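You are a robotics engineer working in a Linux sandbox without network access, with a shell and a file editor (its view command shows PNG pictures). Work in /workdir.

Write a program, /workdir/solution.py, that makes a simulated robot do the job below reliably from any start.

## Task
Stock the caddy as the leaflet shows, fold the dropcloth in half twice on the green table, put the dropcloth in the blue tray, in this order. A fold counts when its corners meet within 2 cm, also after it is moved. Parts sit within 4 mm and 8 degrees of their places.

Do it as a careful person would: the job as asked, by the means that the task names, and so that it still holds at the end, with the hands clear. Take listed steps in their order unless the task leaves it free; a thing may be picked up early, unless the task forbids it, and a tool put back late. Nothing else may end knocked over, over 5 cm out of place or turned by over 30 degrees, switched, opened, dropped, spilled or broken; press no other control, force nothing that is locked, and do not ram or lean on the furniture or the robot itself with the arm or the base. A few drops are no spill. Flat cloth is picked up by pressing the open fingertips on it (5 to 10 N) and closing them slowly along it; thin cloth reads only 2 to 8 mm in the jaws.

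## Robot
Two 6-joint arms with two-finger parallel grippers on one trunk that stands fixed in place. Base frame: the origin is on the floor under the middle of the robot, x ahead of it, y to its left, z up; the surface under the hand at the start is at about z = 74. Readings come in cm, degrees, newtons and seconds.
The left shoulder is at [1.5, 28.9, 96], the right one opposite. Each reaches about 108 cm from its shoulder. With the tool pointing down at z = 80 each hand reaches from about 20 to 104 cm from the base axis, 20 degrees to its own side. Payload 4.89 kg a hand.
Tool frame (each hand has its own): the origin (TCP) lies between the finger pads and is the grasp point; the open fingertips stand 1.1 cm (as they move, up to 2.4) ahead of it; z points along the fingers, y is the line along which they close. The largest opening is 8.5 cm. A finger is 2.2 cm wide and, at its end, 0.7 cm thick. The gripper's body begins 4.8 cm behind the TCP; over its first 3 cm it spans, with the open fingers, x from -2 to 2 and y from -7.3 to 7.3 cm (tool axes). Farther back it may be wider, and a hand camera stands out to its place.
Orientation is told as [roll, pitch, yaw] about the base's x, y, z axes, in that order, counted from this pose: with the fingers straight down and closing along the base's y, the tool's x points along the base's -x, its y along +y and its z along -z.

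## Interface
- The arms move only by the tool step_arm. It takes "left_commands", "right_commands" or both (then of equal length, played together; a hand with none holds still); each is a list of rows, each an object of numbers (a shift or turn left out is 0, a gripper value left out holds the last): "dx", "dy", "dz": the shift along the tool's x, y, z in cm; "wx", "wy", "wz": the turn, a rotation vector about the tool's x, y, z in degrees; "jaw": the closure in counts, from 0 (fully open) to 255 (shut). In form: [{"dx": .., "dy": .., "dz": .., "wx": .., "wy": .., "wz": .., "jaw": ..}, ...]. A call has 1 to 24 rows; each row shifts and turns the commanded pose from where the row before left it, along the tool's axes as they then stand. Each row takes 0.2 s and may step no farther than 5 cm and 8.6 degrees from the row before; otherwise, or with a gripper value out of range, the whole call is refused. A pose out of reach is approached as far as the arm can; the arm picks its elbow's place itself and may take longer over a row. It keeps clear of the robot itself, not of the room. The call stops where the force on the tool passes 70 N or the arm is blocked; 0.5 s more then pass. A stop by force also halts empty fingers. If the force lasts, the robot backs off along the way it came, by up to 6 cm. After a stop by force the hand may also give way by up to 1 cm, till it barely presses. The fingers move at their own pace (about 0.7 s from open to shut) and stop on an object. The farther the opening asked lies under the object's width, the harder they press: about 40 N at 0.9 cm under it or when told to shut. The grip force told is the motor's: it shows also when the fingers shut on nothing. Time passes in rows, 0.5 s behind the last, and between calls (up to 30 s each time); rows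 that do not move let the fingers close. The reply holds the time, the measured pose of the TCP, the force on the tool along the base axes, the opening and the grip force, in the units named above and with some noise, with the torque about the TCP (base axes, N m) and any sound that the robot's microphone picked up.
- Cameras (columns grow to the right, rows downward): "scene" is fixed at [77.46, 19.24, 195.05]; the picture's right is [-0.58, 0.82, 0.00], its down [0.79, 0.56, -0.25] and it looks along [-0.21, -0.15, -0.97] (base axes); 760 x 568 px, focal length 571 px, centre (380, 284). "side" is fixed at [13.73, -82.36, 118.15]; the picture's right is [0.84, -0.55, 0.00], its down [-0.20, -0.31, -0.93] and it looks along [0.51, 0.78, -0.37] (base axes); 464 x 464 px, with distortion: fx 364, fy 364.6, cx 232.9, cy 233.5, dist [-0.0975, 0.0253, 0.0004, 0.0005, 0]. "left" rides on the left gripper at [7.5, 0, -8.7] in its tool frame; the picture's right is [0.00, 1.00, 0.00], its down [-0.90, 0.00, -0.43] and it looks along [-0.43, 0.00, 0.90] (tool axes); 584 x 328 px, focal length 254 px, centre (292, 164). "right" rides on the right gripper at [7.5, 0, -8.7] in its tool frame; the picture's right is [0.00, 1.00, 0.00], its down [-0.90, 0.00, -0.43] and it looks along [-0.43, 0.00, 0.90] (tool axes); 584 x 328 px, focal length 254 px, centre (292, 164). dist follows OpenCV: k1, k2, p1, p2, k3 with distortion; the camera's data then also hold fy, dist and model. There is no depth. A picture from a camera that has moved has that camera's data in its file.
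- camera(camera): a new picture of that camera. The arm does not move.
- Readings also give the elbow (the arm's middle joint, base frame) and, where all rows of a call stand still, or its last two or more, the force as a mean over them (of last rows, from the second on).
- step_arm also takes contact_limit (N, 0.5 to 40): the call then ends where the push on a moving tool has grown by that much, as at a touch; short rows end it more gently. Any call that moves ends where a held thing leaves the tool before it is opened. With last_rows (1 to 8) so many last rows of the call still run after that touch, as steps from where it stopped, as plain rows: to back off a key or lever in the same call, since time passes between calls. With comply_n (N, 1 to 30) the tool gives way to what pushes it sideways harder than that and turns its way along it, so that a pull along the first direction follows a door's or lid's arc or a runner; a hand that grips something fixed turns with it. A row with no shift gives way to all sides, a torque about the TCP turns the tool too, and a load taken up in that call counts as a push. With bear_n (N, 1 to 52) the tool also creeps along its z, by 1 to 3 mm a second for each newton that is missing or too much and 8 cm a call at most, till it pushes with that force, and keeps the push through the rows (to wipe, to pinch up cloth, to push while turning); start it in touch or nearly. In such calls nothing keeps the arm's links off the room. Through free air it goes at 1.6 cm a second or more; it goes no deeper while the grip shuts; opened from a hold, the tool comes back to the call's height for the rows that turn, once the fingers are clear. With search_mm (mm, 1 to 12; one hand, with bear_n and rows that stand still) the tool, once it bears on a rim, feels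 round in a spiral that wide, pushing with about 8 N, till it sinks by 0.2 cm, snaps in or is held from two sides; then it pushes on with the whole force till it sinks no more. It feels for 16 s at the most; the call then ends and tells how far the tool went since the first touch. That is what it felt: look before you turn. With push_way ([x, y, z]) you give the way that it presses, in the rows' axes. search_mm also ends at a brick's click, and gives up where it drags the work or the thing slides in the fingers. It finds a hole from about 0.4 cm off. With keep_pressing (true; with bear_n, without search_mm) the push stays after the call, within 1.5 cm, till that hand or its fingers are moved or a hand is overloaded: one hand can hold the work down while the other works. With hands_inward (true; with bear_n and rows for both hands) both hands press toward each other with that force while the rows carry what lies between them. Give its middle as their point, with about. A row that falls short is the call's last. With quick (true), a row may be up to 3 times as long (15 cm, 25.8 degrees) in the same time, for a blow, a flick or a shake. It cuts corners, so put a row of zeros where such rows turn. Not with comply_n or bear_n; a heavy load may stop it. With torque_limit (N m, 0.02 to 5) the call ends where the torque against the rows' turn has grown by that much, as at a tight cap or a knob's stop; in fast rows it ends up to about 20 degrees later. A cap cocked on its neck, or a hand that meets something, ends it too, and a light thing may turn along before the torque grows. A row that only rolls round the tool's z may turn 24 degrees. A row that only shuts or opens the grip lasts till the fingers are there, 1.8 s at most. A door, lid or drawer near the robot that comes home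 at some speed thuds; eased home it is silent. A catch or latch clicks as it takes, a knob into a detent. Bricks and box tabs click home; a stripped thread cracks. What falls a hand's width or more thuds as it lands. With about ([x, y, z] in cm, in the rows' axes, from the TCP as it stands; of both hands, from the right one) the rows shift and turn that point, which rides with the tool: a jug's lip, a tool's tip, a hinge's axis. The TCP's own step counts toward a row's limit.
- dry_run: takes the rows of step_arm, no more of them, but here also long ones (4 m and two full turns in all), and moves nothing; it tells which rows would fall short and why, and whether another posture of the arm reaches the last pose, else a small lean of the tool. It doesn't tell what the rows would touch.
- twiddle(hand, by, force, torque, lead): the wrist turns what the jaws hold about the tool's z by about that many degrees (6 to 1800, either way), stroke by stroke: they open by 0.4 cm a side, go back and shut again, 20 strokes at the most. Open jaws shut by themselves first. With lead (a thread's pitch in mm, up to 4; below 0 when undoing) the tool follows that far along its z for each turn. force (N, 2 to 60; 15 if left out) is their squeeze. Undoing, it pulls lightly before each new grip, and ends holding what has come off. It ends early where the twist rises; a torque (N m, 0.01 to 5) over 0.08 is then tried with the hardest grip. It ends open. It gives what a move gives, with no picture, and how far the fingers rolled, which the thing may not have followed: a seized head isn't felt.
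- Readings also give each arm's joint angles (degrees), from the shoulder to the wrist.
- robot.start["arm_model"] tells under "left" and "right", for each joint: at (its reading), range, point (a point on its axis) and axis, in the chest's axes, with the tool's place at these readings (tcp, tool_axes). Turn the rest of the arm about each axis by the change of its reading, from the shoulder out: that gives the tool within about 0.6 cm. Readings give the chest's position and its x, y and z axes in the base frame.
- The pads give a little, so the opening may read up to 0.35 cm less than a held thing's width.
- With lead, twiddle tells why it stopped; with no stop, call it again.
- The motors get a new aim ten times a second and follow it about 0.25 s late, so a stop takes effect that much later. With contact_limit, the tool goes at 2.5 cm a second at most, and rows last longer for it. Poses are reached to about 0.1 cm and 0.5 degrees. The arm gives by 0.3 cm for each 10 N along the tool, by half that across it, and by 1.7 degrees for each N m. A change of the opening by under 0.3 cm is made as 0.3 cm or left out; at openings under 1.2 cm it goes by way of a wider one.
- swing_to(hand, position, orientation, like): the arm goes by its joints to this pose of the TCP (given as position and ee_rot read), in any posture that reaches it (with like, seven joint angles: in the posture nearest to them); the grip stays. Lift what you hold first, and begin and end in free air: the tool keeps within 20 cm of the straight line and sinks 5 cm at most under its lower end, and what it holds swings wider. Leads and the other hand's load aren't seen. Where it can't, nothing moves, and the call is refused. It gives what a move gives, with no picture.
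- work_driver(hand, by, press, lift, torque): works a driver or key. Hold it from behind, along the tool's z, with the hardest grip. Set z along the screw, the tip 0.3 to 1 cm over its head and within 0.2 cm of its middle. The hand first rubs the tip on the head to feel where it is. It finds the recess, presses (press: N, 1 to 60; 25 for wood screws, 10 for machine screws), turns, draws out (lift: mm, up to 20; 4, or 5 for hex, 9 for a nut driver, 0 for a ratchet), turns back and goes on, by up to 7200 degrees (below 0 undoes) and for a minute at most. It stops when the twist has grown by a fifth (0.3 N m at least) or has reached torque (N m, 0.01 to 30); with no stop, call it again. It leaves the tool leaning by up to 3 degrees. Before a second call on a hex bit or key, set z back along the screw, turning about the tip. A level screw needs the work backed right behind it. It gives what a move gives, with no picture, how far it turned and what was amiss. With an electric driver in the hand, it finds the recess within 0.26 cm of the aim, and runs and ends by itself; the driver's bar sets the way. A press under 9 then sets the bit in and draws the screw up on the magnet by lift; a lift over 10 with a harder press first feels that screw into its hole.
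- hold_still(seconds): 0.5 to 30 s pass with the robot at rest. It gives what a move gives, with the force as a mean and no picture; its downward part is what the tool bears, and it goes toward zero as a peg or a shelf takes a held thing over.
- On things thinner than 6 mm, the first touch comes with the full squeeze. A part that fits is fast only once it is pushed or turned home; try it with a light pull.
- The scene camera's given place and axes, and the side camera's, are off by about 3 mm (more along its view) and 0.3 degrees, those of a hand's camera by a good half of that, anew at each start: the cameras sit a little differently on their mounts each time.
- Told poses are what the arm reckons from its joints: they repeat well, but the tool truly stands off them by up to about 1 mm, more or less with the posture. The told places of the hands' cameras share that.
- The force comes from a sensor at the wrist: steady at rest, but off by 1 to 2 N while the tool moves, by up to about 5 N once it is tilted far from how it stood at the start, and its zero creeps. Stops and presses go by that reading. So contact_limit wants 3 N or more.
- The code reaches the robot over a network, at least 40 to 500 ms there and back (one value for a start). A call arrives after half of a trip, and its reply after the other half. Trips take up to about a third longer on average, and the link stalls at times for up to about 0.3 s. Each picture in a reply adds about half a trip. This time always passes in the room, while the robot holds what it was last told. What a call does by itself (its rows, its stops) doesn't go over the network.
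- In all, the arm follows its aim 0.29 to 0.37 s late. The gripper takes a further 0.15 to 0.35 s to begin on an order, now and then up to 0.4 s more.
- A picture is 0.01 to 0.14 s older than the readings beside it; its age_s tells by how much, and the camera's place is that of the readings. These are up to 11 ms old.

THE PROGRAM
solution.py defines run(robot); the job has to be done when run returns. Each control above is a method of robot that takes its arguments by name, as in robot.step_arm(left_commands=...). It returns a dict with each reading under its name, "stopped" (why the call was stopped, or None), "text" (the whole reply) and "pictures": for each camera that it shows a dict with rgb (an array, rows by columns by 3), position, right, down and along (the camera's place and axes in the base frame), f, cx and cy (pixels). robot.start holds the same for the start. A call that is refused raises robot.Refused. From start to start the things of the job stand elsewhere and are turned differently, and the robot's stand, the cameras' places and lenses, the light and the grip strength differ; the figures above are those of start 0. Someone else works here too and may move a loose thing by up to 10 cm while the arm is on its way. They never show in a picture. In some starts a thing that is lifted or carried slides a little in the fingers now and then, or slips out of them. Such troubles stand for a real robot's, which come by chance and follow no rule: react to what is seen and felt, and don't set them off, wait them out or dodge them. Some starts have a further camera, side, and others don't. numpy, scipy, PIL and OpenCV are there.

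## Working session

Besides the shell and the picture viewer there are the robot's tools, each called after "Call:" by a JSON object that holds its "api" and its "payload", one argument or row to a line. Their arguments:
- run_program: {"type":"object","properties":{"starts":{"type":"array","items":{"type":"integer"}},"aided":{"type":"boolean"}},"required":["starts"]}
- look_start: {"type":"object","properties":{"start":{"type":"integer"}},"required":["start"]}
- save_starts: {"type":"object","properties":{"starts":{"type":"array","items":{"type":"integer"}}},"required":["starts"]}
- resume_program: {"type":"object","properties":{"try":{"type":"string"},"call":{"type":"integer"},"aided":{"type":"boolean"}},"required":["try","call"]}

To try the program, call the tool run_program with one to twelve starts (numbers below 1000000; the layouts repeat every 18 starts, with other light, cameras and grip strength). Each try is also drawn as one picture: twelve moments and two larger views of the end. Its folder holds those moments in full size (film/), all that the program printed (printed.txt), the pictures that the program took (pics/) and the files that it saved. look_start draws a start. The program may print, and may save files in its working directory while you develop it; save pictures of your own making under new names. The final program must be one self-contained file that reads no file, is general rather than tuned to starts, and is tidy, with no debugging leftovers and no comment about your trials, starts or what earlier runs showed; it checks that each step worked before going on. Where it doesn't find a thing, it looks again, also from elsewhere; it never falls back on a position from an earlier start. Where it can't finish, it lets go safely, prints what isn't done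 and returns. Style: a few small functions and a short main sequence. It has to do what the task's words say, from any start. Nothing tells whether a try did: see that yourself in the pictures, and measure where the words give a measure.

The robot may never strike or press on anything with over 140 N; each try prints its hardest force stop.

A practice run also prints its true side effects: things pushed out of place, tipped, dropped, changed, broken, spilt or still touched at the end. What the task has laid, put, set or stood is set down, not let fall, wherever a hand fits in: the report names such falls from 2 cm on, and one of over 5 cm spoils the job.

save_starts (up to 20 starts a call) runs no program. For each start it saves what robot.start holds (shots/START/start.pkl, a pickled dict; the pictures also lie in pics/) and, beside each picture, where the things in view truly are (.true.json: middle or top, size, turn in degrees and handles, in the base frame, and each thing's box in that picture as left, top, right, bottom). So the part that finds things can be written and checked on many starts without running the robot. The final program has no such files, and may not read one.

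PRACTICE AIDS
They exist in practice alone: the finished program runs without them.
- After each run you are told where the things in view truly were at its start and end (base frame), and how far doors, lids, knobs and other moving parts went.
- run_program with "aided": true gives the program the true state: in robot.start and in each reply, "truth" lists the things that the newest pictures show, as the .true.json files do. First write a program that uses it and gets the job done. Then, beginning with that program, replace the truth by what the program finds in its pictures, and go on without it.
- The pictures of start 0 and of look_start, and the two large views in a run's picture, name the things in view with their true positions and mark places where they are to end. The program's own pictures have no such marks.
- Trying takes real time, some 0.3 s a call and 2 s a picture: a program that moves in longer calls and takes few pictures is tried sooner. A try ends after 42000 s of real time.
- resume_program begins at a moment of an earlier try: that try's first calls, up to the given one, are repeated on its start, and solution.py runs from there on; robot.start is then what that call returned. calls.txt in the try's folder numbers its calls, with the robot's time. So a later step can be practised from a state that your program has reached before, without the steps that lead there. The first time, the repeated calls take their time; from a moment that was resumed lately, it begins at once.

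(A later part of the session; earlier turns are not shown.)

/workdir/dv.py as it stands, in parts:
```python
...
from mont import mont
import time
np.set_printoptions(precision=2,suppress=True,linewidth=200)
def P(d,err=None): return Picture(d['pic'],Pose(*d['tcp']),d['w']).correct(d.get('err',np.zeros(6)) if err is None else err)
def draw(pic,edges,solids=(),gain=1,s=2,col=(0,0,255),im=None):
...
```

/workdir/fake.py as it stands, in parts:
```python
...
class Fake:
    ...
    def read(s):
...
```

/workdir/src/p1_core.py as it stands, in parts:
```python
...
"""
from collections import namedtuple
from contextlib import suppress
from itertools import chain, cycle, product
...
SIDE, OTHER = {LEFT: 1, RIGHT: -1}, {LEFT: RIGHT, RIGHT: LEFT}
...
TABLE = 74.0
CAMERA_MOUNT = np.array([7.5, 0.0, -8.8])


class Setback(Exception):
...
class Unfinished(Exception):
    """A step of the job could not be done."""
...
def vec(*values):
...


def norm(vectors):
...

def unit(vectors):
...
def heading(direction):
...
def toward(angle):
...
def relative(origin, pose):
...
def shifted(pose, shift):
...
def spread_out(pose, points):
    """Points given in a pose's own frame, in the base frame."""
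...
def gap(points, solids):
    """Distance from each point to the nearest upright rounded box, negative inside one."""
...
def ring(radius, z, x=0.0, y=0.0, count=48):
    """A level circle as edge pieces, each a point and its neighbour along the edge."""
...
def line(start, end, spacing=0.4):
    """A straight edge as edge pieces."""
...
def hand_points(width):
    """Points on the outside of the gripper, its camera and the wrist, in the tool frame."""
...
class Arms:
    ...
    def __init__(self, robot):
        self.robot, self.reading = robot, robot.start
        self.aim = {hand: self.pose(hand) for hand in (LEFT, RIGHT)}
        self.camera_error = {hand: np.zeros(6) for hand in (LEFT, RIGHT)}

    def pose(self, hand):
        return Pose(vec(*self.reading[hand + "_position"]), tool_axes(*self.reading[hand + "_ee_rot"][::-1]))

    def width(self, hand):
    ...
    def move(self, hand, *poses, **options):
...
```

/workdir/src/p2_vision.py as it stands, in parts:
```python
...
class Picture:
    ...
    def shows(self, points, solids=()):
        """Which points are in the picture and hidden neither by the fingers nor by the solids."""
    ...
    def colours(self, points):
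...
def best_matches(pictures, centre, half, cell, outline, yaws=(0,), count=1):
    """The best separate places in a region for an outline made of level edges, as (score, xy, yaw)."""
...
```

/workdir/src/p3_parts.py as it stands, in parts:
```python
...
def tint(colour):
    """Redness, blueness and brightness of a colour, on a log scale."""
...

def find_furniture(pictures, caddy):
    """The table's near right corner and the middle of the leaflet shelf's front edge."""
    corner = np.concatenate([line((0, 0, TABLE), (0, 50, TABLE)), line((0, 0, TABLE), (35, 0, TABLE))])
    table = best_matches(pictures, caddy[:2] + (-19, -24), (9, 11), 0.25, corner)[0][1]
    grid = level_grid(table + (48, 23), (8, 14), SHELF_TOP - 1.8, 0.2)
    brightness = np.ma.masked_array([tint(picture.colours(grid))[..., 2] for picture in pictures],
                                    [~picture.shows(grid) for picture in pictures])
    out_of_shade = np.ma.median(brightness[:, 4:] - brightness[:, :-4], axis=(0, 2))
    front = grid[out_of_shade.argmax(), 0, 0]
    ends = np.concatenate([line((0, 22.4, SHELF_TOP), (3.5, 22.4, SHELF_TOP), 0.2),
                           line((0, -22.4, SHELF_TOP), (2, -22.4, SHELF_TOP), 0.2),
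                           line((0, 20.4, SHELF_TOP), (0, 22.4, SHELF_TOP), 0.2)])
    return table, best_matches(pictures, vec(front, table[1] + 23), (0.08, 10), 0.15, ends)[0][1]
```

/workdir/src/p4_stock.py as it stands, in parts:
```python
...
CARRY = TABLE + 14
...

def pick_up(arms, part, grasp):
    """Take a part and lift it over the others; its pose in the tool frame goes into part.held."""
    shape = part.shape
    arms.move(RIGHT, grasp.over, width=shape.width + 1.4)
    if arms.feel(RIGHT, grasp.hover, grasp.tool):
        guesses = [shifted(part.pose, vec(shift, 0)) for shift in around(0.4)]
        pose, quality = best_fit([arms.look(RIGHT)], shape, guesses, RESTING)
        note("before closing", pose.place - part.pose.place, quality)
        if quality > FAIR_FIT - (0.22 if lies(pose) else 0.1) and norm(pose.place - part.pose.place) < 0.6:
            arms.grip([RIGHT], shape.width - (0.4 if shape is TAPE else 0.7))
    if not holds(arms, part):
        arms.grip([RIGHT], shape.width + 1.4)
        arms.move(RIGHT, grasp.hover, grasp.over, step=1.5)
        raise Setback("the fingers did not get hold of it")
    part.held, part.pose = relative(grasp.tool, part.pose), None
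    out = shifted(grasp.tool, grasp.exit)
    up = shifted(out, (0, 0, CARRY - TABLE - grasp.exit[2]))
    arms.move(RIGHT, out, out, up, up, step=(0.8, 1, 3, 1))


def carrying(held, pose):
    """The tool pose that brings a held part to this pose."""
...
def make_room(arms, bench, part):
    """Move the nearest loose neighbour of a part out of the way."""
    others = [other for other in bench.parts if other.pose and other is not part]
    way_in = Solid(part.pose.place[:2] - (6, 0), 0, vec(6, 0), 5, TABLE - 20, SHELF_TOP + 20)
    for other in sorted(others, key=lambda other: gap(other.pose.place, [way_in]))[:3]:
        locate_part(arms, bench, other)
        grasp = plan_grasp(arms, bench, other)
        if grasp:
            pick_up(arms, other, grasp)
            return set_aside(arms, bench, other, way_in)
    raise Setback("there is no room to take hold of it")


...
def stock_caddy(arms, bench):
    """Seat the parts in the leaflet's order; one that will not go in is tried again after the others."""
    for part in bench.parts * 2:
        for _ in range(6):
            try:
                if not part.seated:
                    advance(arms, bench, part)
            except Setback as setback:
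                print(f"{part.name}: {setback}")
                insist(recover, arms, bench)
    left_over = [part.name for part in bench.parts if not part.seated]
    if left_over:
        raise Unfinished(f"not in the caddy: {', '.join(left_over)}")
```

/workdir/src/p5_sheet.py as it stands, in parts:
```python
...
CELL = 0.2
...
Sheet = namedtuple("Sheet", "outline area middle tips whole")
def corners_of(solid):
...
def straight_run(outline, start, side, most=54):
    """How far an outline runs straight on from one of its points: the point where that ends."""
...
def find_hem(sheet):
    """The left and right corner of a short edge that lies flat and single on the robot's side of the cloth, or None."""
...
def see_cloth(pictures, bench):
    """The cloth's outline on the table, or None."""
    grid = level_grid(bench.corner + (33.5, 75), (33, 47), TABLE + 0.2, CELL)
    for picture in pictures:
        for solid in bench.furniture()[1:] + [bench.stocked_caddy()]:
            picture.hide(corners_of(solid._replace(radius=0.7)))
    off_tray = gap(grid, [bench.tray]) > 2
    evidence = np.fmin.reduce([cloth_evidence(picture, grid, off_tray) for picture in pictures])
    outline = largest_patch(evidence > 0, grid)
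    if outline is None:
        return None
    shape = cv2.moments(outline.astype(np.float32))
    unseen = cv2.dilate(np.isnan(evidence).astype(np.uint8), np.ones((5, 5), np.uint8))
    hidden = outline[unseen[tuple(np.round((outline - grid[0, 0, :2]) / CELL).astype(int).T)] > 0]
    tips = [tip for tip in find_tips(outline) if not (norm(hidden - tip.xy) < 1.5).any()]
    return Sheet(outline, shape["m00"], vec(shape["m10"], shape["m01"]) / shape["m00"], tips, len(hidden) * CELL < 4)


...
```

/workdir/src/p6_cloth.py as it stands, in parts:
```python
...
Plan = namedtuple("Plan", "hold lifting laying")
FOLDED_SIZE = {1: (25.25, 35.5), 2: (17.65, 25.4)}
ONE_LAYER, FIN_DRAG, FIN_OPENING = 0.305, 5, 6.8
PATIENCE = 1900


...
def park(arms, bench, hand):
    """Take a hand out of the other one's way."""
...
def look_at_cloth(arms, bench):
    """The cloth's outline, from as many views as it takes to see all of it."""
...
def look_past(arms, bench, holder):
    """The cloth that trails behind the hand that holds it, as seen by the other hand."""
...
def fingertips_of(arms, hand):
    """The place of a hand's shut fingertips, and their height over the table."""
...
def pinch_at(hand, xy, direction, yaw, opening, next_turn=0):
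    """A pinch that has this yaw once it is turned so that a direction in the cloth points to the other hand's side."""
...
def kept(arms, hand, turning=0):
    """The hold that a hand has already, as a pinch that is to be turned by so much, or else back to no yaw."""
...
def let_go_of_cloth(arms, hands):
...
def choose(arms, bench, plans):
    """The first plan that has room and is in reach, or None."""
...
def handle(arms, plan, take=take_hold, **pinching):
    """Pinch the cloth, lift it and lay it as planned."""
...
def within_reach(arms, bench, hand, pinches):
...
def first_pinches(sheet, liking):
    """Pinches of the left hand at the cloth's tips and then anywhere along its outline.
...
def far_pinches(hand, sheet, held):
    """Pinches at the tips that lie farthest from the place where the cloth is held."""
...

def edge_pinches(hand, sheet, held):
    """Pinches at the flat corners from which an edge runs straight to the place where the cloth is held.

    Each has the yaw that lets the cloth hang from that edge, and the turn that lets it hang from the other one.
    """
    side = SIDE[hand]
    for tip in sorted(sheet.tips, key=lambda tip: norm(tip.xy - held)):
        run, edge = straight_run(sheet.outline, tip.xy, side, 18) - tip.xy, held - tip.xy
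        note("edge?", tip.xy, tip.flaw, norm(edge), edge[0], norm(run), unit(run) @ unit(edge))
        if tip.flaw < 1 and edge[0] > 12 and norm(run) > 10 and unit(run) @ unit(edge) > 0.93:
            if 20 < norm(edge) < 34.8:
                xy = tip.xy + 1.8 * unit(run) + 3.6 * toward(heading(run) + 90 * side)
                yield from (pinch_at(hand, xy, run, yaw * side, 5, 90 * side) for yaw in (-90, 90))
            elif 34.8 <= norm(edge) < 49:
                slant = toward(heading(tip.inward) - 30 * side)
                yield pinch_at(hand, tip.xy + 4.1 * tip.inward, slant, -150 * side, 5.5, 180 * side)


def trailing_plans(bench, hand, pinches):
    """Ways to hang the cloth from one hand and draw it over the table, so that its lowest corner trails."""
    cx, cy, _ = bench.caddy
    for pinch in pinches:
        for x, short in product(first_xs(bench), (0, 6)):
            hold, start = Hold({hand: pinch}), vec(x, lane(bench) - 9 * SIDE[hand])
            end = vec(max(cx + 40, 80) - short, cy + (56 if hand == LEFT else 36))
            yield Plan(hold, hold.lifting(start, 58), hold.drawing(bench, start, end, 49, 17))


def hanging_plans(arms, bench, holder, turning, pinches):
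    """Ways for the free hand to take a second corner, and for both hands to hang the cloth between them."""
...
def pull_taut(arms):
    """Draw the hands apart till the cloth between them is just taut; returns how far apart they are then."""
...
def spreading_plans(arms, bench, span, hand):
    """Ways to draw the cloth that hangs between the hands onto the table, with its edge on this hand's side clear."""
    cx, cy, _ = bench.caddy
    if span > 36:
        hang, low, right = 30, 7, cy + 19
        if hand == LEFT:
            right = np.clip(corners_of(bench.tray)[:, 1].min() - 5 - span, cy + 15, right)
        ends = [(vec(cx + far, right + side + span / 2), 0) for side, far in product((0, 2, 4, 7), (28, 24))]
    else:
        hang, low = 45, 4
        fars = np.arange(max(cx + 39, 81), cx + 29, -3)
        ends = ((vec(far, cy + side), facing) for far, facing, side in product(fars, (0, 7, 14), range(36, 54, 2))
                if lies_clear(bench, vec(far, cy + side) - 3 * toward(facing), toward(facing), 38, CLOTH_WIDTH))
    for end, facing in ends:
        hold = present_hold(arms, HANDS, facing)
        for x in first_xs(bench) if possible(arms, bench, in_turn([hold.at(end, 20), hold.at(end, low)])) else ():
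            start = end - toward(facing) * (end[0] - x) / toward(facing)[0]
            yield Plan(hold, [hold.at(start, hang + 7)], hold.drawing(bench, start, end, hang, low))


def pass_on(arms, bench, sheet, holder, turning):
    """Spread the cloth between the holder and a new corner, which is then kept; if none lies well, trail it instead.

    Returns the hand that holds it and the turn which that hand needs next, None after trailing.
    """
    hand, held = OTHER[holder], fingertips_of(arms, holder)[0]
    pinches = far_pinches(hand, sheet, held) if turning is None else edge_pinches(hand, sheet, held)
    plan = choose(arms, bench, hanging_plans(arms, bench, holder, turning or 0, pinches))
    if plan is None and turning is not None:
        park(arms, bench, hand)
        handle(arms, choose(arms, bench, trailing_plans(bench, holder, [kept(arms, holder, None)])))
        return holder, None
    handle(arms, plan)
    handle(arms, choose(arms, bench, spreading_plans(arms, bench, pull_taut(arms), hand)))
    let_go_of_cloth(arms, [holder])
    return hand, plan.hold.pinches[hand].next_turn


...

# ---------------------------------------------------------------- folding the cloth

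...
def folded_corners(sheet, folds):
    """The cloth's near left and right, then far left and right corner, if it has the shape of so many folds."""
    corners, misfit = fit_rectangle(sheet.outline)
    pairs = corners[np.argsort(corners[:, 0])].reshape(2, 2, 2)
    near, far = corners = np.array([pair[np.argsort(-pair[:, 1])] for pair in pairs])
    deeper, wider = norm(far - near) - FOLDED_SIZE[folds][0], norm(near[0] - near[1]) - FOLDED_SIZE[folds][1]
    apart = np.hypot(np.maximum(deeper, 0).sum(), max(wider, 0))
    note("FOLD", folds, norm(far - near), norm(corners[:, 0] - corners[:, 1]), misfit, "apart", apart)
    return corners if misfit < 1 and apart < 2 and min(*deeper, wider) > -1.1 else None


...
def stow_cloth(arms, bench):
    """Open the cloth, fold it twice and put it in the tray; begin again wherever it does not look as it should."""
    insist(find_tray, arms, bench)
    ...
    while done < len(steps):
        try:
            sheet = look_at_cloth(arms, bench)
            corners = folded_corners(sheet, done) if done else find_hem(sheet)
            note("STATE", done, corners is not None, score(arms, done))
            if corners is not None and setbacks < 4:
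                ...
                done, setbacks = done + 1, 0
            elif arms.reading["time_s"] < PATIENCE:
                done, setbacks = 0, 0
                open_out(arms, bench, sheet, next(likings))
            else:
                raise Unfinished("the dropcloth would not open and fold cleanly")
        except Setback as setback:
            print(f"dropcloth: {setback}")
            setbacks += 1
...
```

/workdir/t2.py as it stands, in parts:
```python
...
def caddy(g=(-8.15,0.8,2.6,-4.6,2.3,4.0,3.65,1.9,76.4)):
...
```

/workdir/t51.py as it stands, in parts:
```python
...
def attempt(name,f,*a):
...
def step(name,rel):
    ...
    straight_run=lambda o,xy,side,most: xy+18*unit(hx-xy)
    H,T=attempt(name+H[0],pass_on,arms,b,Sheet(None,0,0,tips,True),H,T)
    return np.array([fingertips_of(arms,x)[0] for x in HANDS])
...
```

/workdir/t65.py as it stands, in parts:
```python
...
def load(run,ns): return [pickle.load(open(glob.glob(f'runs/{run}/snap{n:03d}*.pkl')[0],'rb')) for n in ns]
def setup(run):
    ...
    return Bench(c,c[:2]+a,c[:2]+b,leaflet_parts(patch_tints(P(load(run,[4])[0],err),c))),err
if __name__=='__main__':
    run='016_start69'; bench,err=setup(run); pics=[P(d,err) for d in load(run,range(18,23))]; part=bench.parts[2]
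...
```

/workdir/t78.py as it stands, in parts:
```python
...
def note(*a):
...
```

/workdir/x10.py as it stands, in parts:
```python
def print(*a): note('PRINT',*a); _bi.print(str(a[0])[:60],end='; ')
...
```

```bash
cd /workdir && cp -r src src_037 && python3 - <<'E'
import re
def sub(f,a,b):
    s=open(f).read(); assert s.count(a)==1,(f,a,s.count(a)); open(f,'w').write(s.replace(a,b))
p1,p3,p4,p5,p6=['src/'+n for n in('p1_core.py','p3_parts.py','p4_stock.py','p5_sheet.py','p6_cloth.py')]
# time limit
sub(p1,'from collections import namedtuple\n','import time\nfrom collections import namedtuple\n')
sub(p1,'CAMERA_MOUNT = np.array([7.5, 0.0, -8.8])\n','CAMERA_MOUNT = np.array([7.5, 0.0, -8.8])\nPATIENCE_HOURS = 4.1\n')
sub(p1,'        self.robot, self.reading = robot, robot.start\n','        self.robot, self.reading, self.begun = robot, robot.start, time.time()\n')
sub(p1,'    def pose(self, hand):\n','''    def mind_the_time(self):
        if time.time() - self.begun > PATIENCE_HOURS * 3600:
            raise Unfinished("it takes too long")

    def pose(self, hand):
''')
sub(p4,'''        for _ in range(6):
            try:
                if not part.seated:
''','''        for _ in range(6):
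            arms.mind_the_time()
            try:
                if not part.seated:
''')
sub(p6,'PATIENCE = 1900\n','')
sub(p6,'''        try:
            sheet = look_at_cloth(arms, bench)
''','''        arms.mind_the_time()
        try:
            sheet = look_at_cloth(arms, bench)
''')
sub(p6,'''            elif arms.reading["time_s"] < PATIENCE:
                done, setbacks = 0, 0
                open_out(arms, bench, sheet, next(likings))
            else:
                raise Unfinished("the dropcloth would not open and fold cleanly")
''','''            else:
                done, setbacks = 0, 0
                open_out(arms, bench, sheet, next(likings))
''')
# table corner
sub(p3,'''def find_furniture(pictures, caddy):
    """The table's near right corner and the middle of the leaflet shelf's front edge."""
    corner = np.concatenate([line((0, 0, TABLE), (0, 50, TABLE)), line((0, 0, TABLE), (35, 0, TABLE))])
    table = best_matches(pictures, caddy[:2] + (-19, -24), (9, 11), 0.25, corner)[0][1]
''','''def greenness(pictures, points):
    tints = np.concatenate([tint(picture.colours(points))[picture.shows(points)] for picture in pictures])
    return -np.median(tints[:, :2].sum(1)) if len(tints) else 0


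def find_table(pictures, caddy):
    """The table's near right corner: two edges meet there, and it is greener within them than without."""
    edges = line((0, 0, TABLE), (0, 50, TABLE)), line((0, 0, TABLE), (35, 0, TABLE))

    def merit(match):
        score, xy, _ = match
        return score + min(greenness(pictures, edge[:, 0] + vec(xy + 1, 0))
                           - greenness(pictures, edge[:, 0] + vec(xy - 1, 0)) for edge in edges) * 3

    return max(best_matches(pictures, caddy[:2] + (-19, -24), (9, 11), 0.25, np.concatenate(edges), count=30),
               key=merit)[1]


def find_furniture(pictures, caddy):
    """The table's near right corner and the middle of the leaflet shelf's front edge."""
    table = find_table(pictures, caddy)
''')
# away from the edge
sub(p4,'''def pick_up(arms, part, grasp):
''','''def off_the_edge(bench, part, grasp):
    """A low move over free table that takes a part away from the table's edge before it is lifted; it may be none."""
    shape, solids = part.shape, bench.solids(part)[1:]
    body = np.concatenate([shape.top, shape.top * (1, 1, 0), ring(shape.radius, 0)])[:, 0]
    points = grasp.exit + np.concatenate([spread_out(part.pose, body), spread_out(grasp.tool, hand_points(shape.width))])
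    wanted = bench.corner[1] + 9 - part.pose.place[1] - grasp.exit[1]
    for length, slant in product(np.arange(wanted, 2, -1.5), (0, 0.6, -0.6, 1.2)):
        way = vec(slant * length, length, 0)
        stages = [way * share for share in (0.25, 0.5, 0.75)] + [way + (0, 0, lift) for lift in (0, 3, 6, 10)]
        if gap(points + np.array(stages)[:, None], solids).min() > 0.9:
            return way
    return np.zeros(3)


def pick_up(arms, bench, part, grasp):
''')
sub(p4,'''    part.held, part.pose = relative(grasp.tool, part.pose), None
    out = shifted(grasp.tool, grasp.exit)
    up = shifted(out, (0, 0, CARRY - TABLE - grasp.exit[2]))
    arms.move(RIGHT, out, out, up, up, step=(0.8, 1, 3, 1))
''','''    out = shifted(grasp.tool, grasp.exit)
    inside = shifted(out, off_the_edge(bench, part, grasp))
    up = shifted(inside, (0, 0, CARRY - TABLE - grasp.exit[2]))
    part.held, part.pose = relative(grasp.tool, part.pose), None
    arms.move(RIGHT, out, out, inside, inside, up, up, step=(0.8, 1, 1, 1, 3, 1))
''')
sub(p4,'pick_up(arms, other, grasp)','pick_up(arms, bench, other, grasp)')
sub(p4,'    pick_up(arms, part, grasp)','    pick_up(arms, bench, part, grasp)')
# whole sheet
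sub(p5,'tips, len(hidden) * CELL < 4)','tips, len(hidden) == 0)')
# folds
sub(p6,'FOLDED_SIZE = {1: (25.25, 35.5), 2: (17.65, 25.4)}\n','Holder = namedtuple("Holder", "hand next_turn span", defaults=[None, 0])\nFOLDED_SIZE, FOLDED_MISFIT = {1: (25.25, 35.5), 2: (17.65, 25.4)}, {1: 0.68, 2: 0.85}\n')
sub(p6,'if misfit < 1 and apart < 2','if misfit < FOLDED_MISFIT[folds] and apart < 2')
# opening
s=open(p6).read(); a=s.index('def edge_pinches'); b=s.index('def trailing_plans')
s=s[:a]+'''def edge_pinches(hand, sheet, held, long_first):
    """Pinches at the flat corners from which an edge runs straight to the place where the cloth is held.

    Each has the yaw that lets the cloth hang from that edge, and the turn that lets it hang from the other one.
    """
    side = SIDE[hand]
    for tip in sorted(sheet.tips, key=lambda tip: norm(tip.xy - held), reverse=long_first):
        run, edge = straight_run(sheet.outline, tip.xy, side, 18) - tip.xy, held - tip.xy
        note("edge?", tip.xy, tip.flaw, norm(edge), edge[0], norm(run), unit(run) @ unit(edge))
        if tip.flaw < 1.35 and edge[0] > 12 and norm(run) > 7 and unit(run) @ unit(edge) > 0.93:
            if 20 < norm(edge) < 34.8:
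                for along, across, yaw in ((1.8, 3.6, -90), (1.8, 3.6, 90), (3.6, 1.8, 0), (3.6, 1.8, -180)):
                    xy = tip.xy + along * unit(run) + across * toward(heading(run) + 90 * side)
                    yield pinch_at(hand, xy, run, yaw * side, 5, 90 * side)
            elif 34.8 <= norm(edge) < 49 and tip.flaw < 1:
                slant = toward(heading(tip.inward) - 30 * side)
                yield pinch_at(hand, tip.xy + 4.1 * tip.inward, slant, -150 * side, 5.5, 180 * side)


'''+s[b:]
a=s.index('def pass_on'); b=s.index('# ---------------------------------------------------------------- folding the cloth')
s=s[:a]+'''def pass_on(arms, bench, sheet, holder):
    """Spread the cloth between the holder and a new corner, which is then kept; if none lies well, trail it instead.

    A short edge is the quicker way to a flat cloth, but a long one the surer when it was held short of its diagonal.
    """
    hand, held = OTHER[holder.hand], fingertips_of(arms, holder.hand)[0]
    pinches = (far_pinches(hand, sheet, held) if holder.next_turn is None
               else edge_pinches(hand, sheet, held, hand == LEFT and holder.span < 52))
    plan = choose(arms, bench, hanging_plans(arms, bench, holder.hand, holder.next_turn or 0, pinches))
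    if plan is None and holder.next_turn is not None:
        park(arms, bench, hand)
        handle(arms, choose(arms, bench, trailing_plans(bench, holder.hand, [kept(arms, holder.hand, None)])))
        return Holder(holder.hand)
    handle(arms, plan)
    span = float(pull_taut(arms))
    handle(arms, choose(arms, bench, spreading_plans(arms, bench, span, hand)))
    let_go_of_cloth(arms, [holder.hand])
    return Holder(hand, plan.hold.pinches[hand].next_turn, span)


def open_out(arms, bench, sheet, liking):
    """Pass the cloth from corner to corner between the hands till it lies flat, or its layers prove not to part."""
    park(arms, bench, RIGHT)
    pinches = within_reach(arms, bench, LEFT, first_pinches(sheet, liking))
    handle(arms, choose(arms, bench, trailing_plans(bench, LEFT, pinches)))
    holder, thick = Holder(LEFT), 0
    for _ in range(12):
        arms.mind_the_time()
        sheet = look_past(arms, bench, holder.hand)
        thick = thick + 1 if arms.width(holder.hand) > ONE_LAYER else 0
        if find_hem(sheet) is not None or thick > 4:
            break
        try:
            holder = pass_on(arms, bench, sheet, holder)
        except Missed as setback:
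            print(f"dropcloth: {setback}")
    let_go_of_cloth(arms, [holder.hand])


'''+s[b:]
open(p6,'w').write(s)
sub(p6,'''        hang, low, right = 30, 7, cy + 19
        if hand == LEFT:
            right = np.clip(corners_of(bench.tray)[:, 1].min() - 5 - span, cy + 15, right)
''','''        hang, low, right = 30, 7, cy + (19 if span > 44 else 22.5)
        if hand == LEFT:
            right = np.clip(corners_of(bench.tray)[:, 1].min() - 9 - span, cy + 15, cy + 19)
''')
sub('t51.py',"H,T=attempt(name+H[0],pass_on,arms,b,Sheet(None,0,0,tips,True),H,T)","H,T,_=attempt(name+H[0],pass_on,arms,b,Sheet(None,0,0,tips,True),Holder(H,T,50))")
E
cat > t85.py <<'E'
exec(open('t65.py').read().split("if __name__")[0])
import sys,os
bad=0;n=0;M=[]
for d in sorted(glob.glob('runs/0[1-3][0-9]_start*')):
    run=d[5:]
    if run[:3] not in sys.argv[1:] : continue
    try: bench,err=setup(run); pics=[P(x,err) for x in load(run,range(1,10))]
    except Exception as e: continue
    c=bench.caddy
    edges = line((0, 0, TABLE), (0, 50, TABLE)), line((0, 0, TABLE), (35, 0, TABLE))
    ms=best_matches(pics, c[:2] + (-19, -24), (9, 11), 0.25, np.concatenate(edges), count=30)
    g=[min(greenness(pics,e[:,0]+vec(m[1]+1,0))-greenness(pics,e[:,0]+vec(m[1]-1,0)) for e in edges) for m in ms]
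    ok=[norm(m[1]-c[:2]-(-13.4,-19.9))<0.5 for m in ms]; k=ok.index(True) if any(ok) else -1
    me=np.array([m[0] for m in ms])+3*np.array(g); o=np.delete(me,k).max(); j=np.where(me==o)[0][0]
    M.append((me[k]-o,run,k,ms[k][0],g[k],ms[j][1]-c[:2],ms[j][0],g[j]))
print(len(M))
for m in sorted(M,key=lambda m:m[0])[:8]: print('margin %.2f %s rank %d score %.2f green %.2f | rival'%m[:5],m[5],'%.2f %.2f'%m[6:])
print('min green',min(m[4] for m in M))
E
(time python3 t85.py 014 016 017 026 027 036 037) 2>&1 | tail -14
```

```text
84
margin -0.14 016_start70 rank 0 score 0.58 green 0.16 | rival [-27.4 -19.9] 0.55 0.21
margin -0.13 036_start160 rank 0 score 0.58 green 0.16 | rival [-27.4 -19.9] 0.57 0.21
margin -0.10 027_start143 rank 0 score 0.56 green 0.16 | rival [-27.4 -19.9] 0.51 0.21
margin -0.09 014_start52 rank 0 score 0.56 green 0.16 | rival [-27.4 -19.9] 0.52 0.21
margin -0.08 037_start165 rank 0 score 0.62 green 0.15 | rival [-22.4 -19.9] 0.58 0.19
margin -0.08 027_start131 rank 0 score 0.63 green 0.15 | rival [-22.4 -19.9] 0.57 0.19
margin -0.07 026_start108 rank 1 score 0.60 green 0.16 | rival [-27.4 -19.9] 0.61 0.18
margin -0.06 036_start161 rank 0 score 0.61 green 0.17 | rival [-27.4 -19.9] 0.55 0.20
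min green 0.1035465

real	1m19.051s
user	1m15.210s
sys	0m5.209s
```

```bash
cd /workdir && grep -n "def \|^class " src/p3*.py && cat t85.py
```

```text
30:def tint(colour):
36:def patch_tints(picture, caddy):
42:def outline(shape, eye):
58:def fit_part(pictures, shape, pose, spread, solids=()):
68:    def moved(numbers):
72:    def model(numbers):
83:def best_fit(pictures, shape, poses, spread, solids=()):
92:def lies(pose):
96:def middle_of(shape, pose):
100:def resting(shape, xy, yaw, lying):
106:def colour_miss(pictures, part, pose):
118:def find_resting(pictures, part, lying, centre, half, cell):
136:def around(distance):
140:def find_in_hand(picture, shape, held):
151:def find_caddy(pictures, centre, half):
159:def fit_caddy(pictures, caddy, solids=()):
160:    def model(numbers):
166:def calibrate(pictures, caddy):
168:    def model(numbers):
179:def greenness(pictures, points):
184:def find_table(pictures, caddy):
188:    def merit(match):
197:def find_furniture(pictures, caddy):
exec(open('t65.py').read().split("if __name__")[0])
import sys,os
bad=0;n=0;M=[]
for d in sorted(glob.glob('runs/0[1-3][0-9]_start*')):
    run=d[5:]
    if run[:3] not in sys.argv[1:] : continue
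    try: bench,err=setup(run); pics=[P(x,err) for x in load(run,range(1,10))]
    except Exception as e: continue
    c=bench.caddy
    edges = line((0, 0, TABLE), (0, 50, TABLE)), line((0, 0, TABLE), (35, 0, TABLE))
    ms=best_matches(pics, c[:2] + (-19, -24), (9, 11), 0.25, np.concatenate(edges), count=30)
    g=[min(greenness(pics,e[:,0]+vec(m[1]+1,0))-greenness(pics,e[:,0]+vec(m[1]-1,0)) for e in edges) for m in ms]
    ok=[norm(m[1]-c[:2]-(-13.4,-19.9))<0.5 for m in ms]; k=ok.index(True) if any(ok) else -1
    me=np.array([m[0] for m in ms])+3*np.array(g); o=np.delete(me,k).max(); j=np.where(me==o)[0][0]
    M.append((me[k]-o,run,k,ms[k][0],g[k],ms[j][1]-c[:2],ms[j][0],g[j]))
print(len(M))
for m in sorted(M,key=lambda m:m[0])[:8]: print('margin %.2f %s rank %d score %.2f green %.2f | rival'%m[:5],m[5],'%.2f %.2f'%m[6:])
print('min green',min(m[4] for m in M))
```

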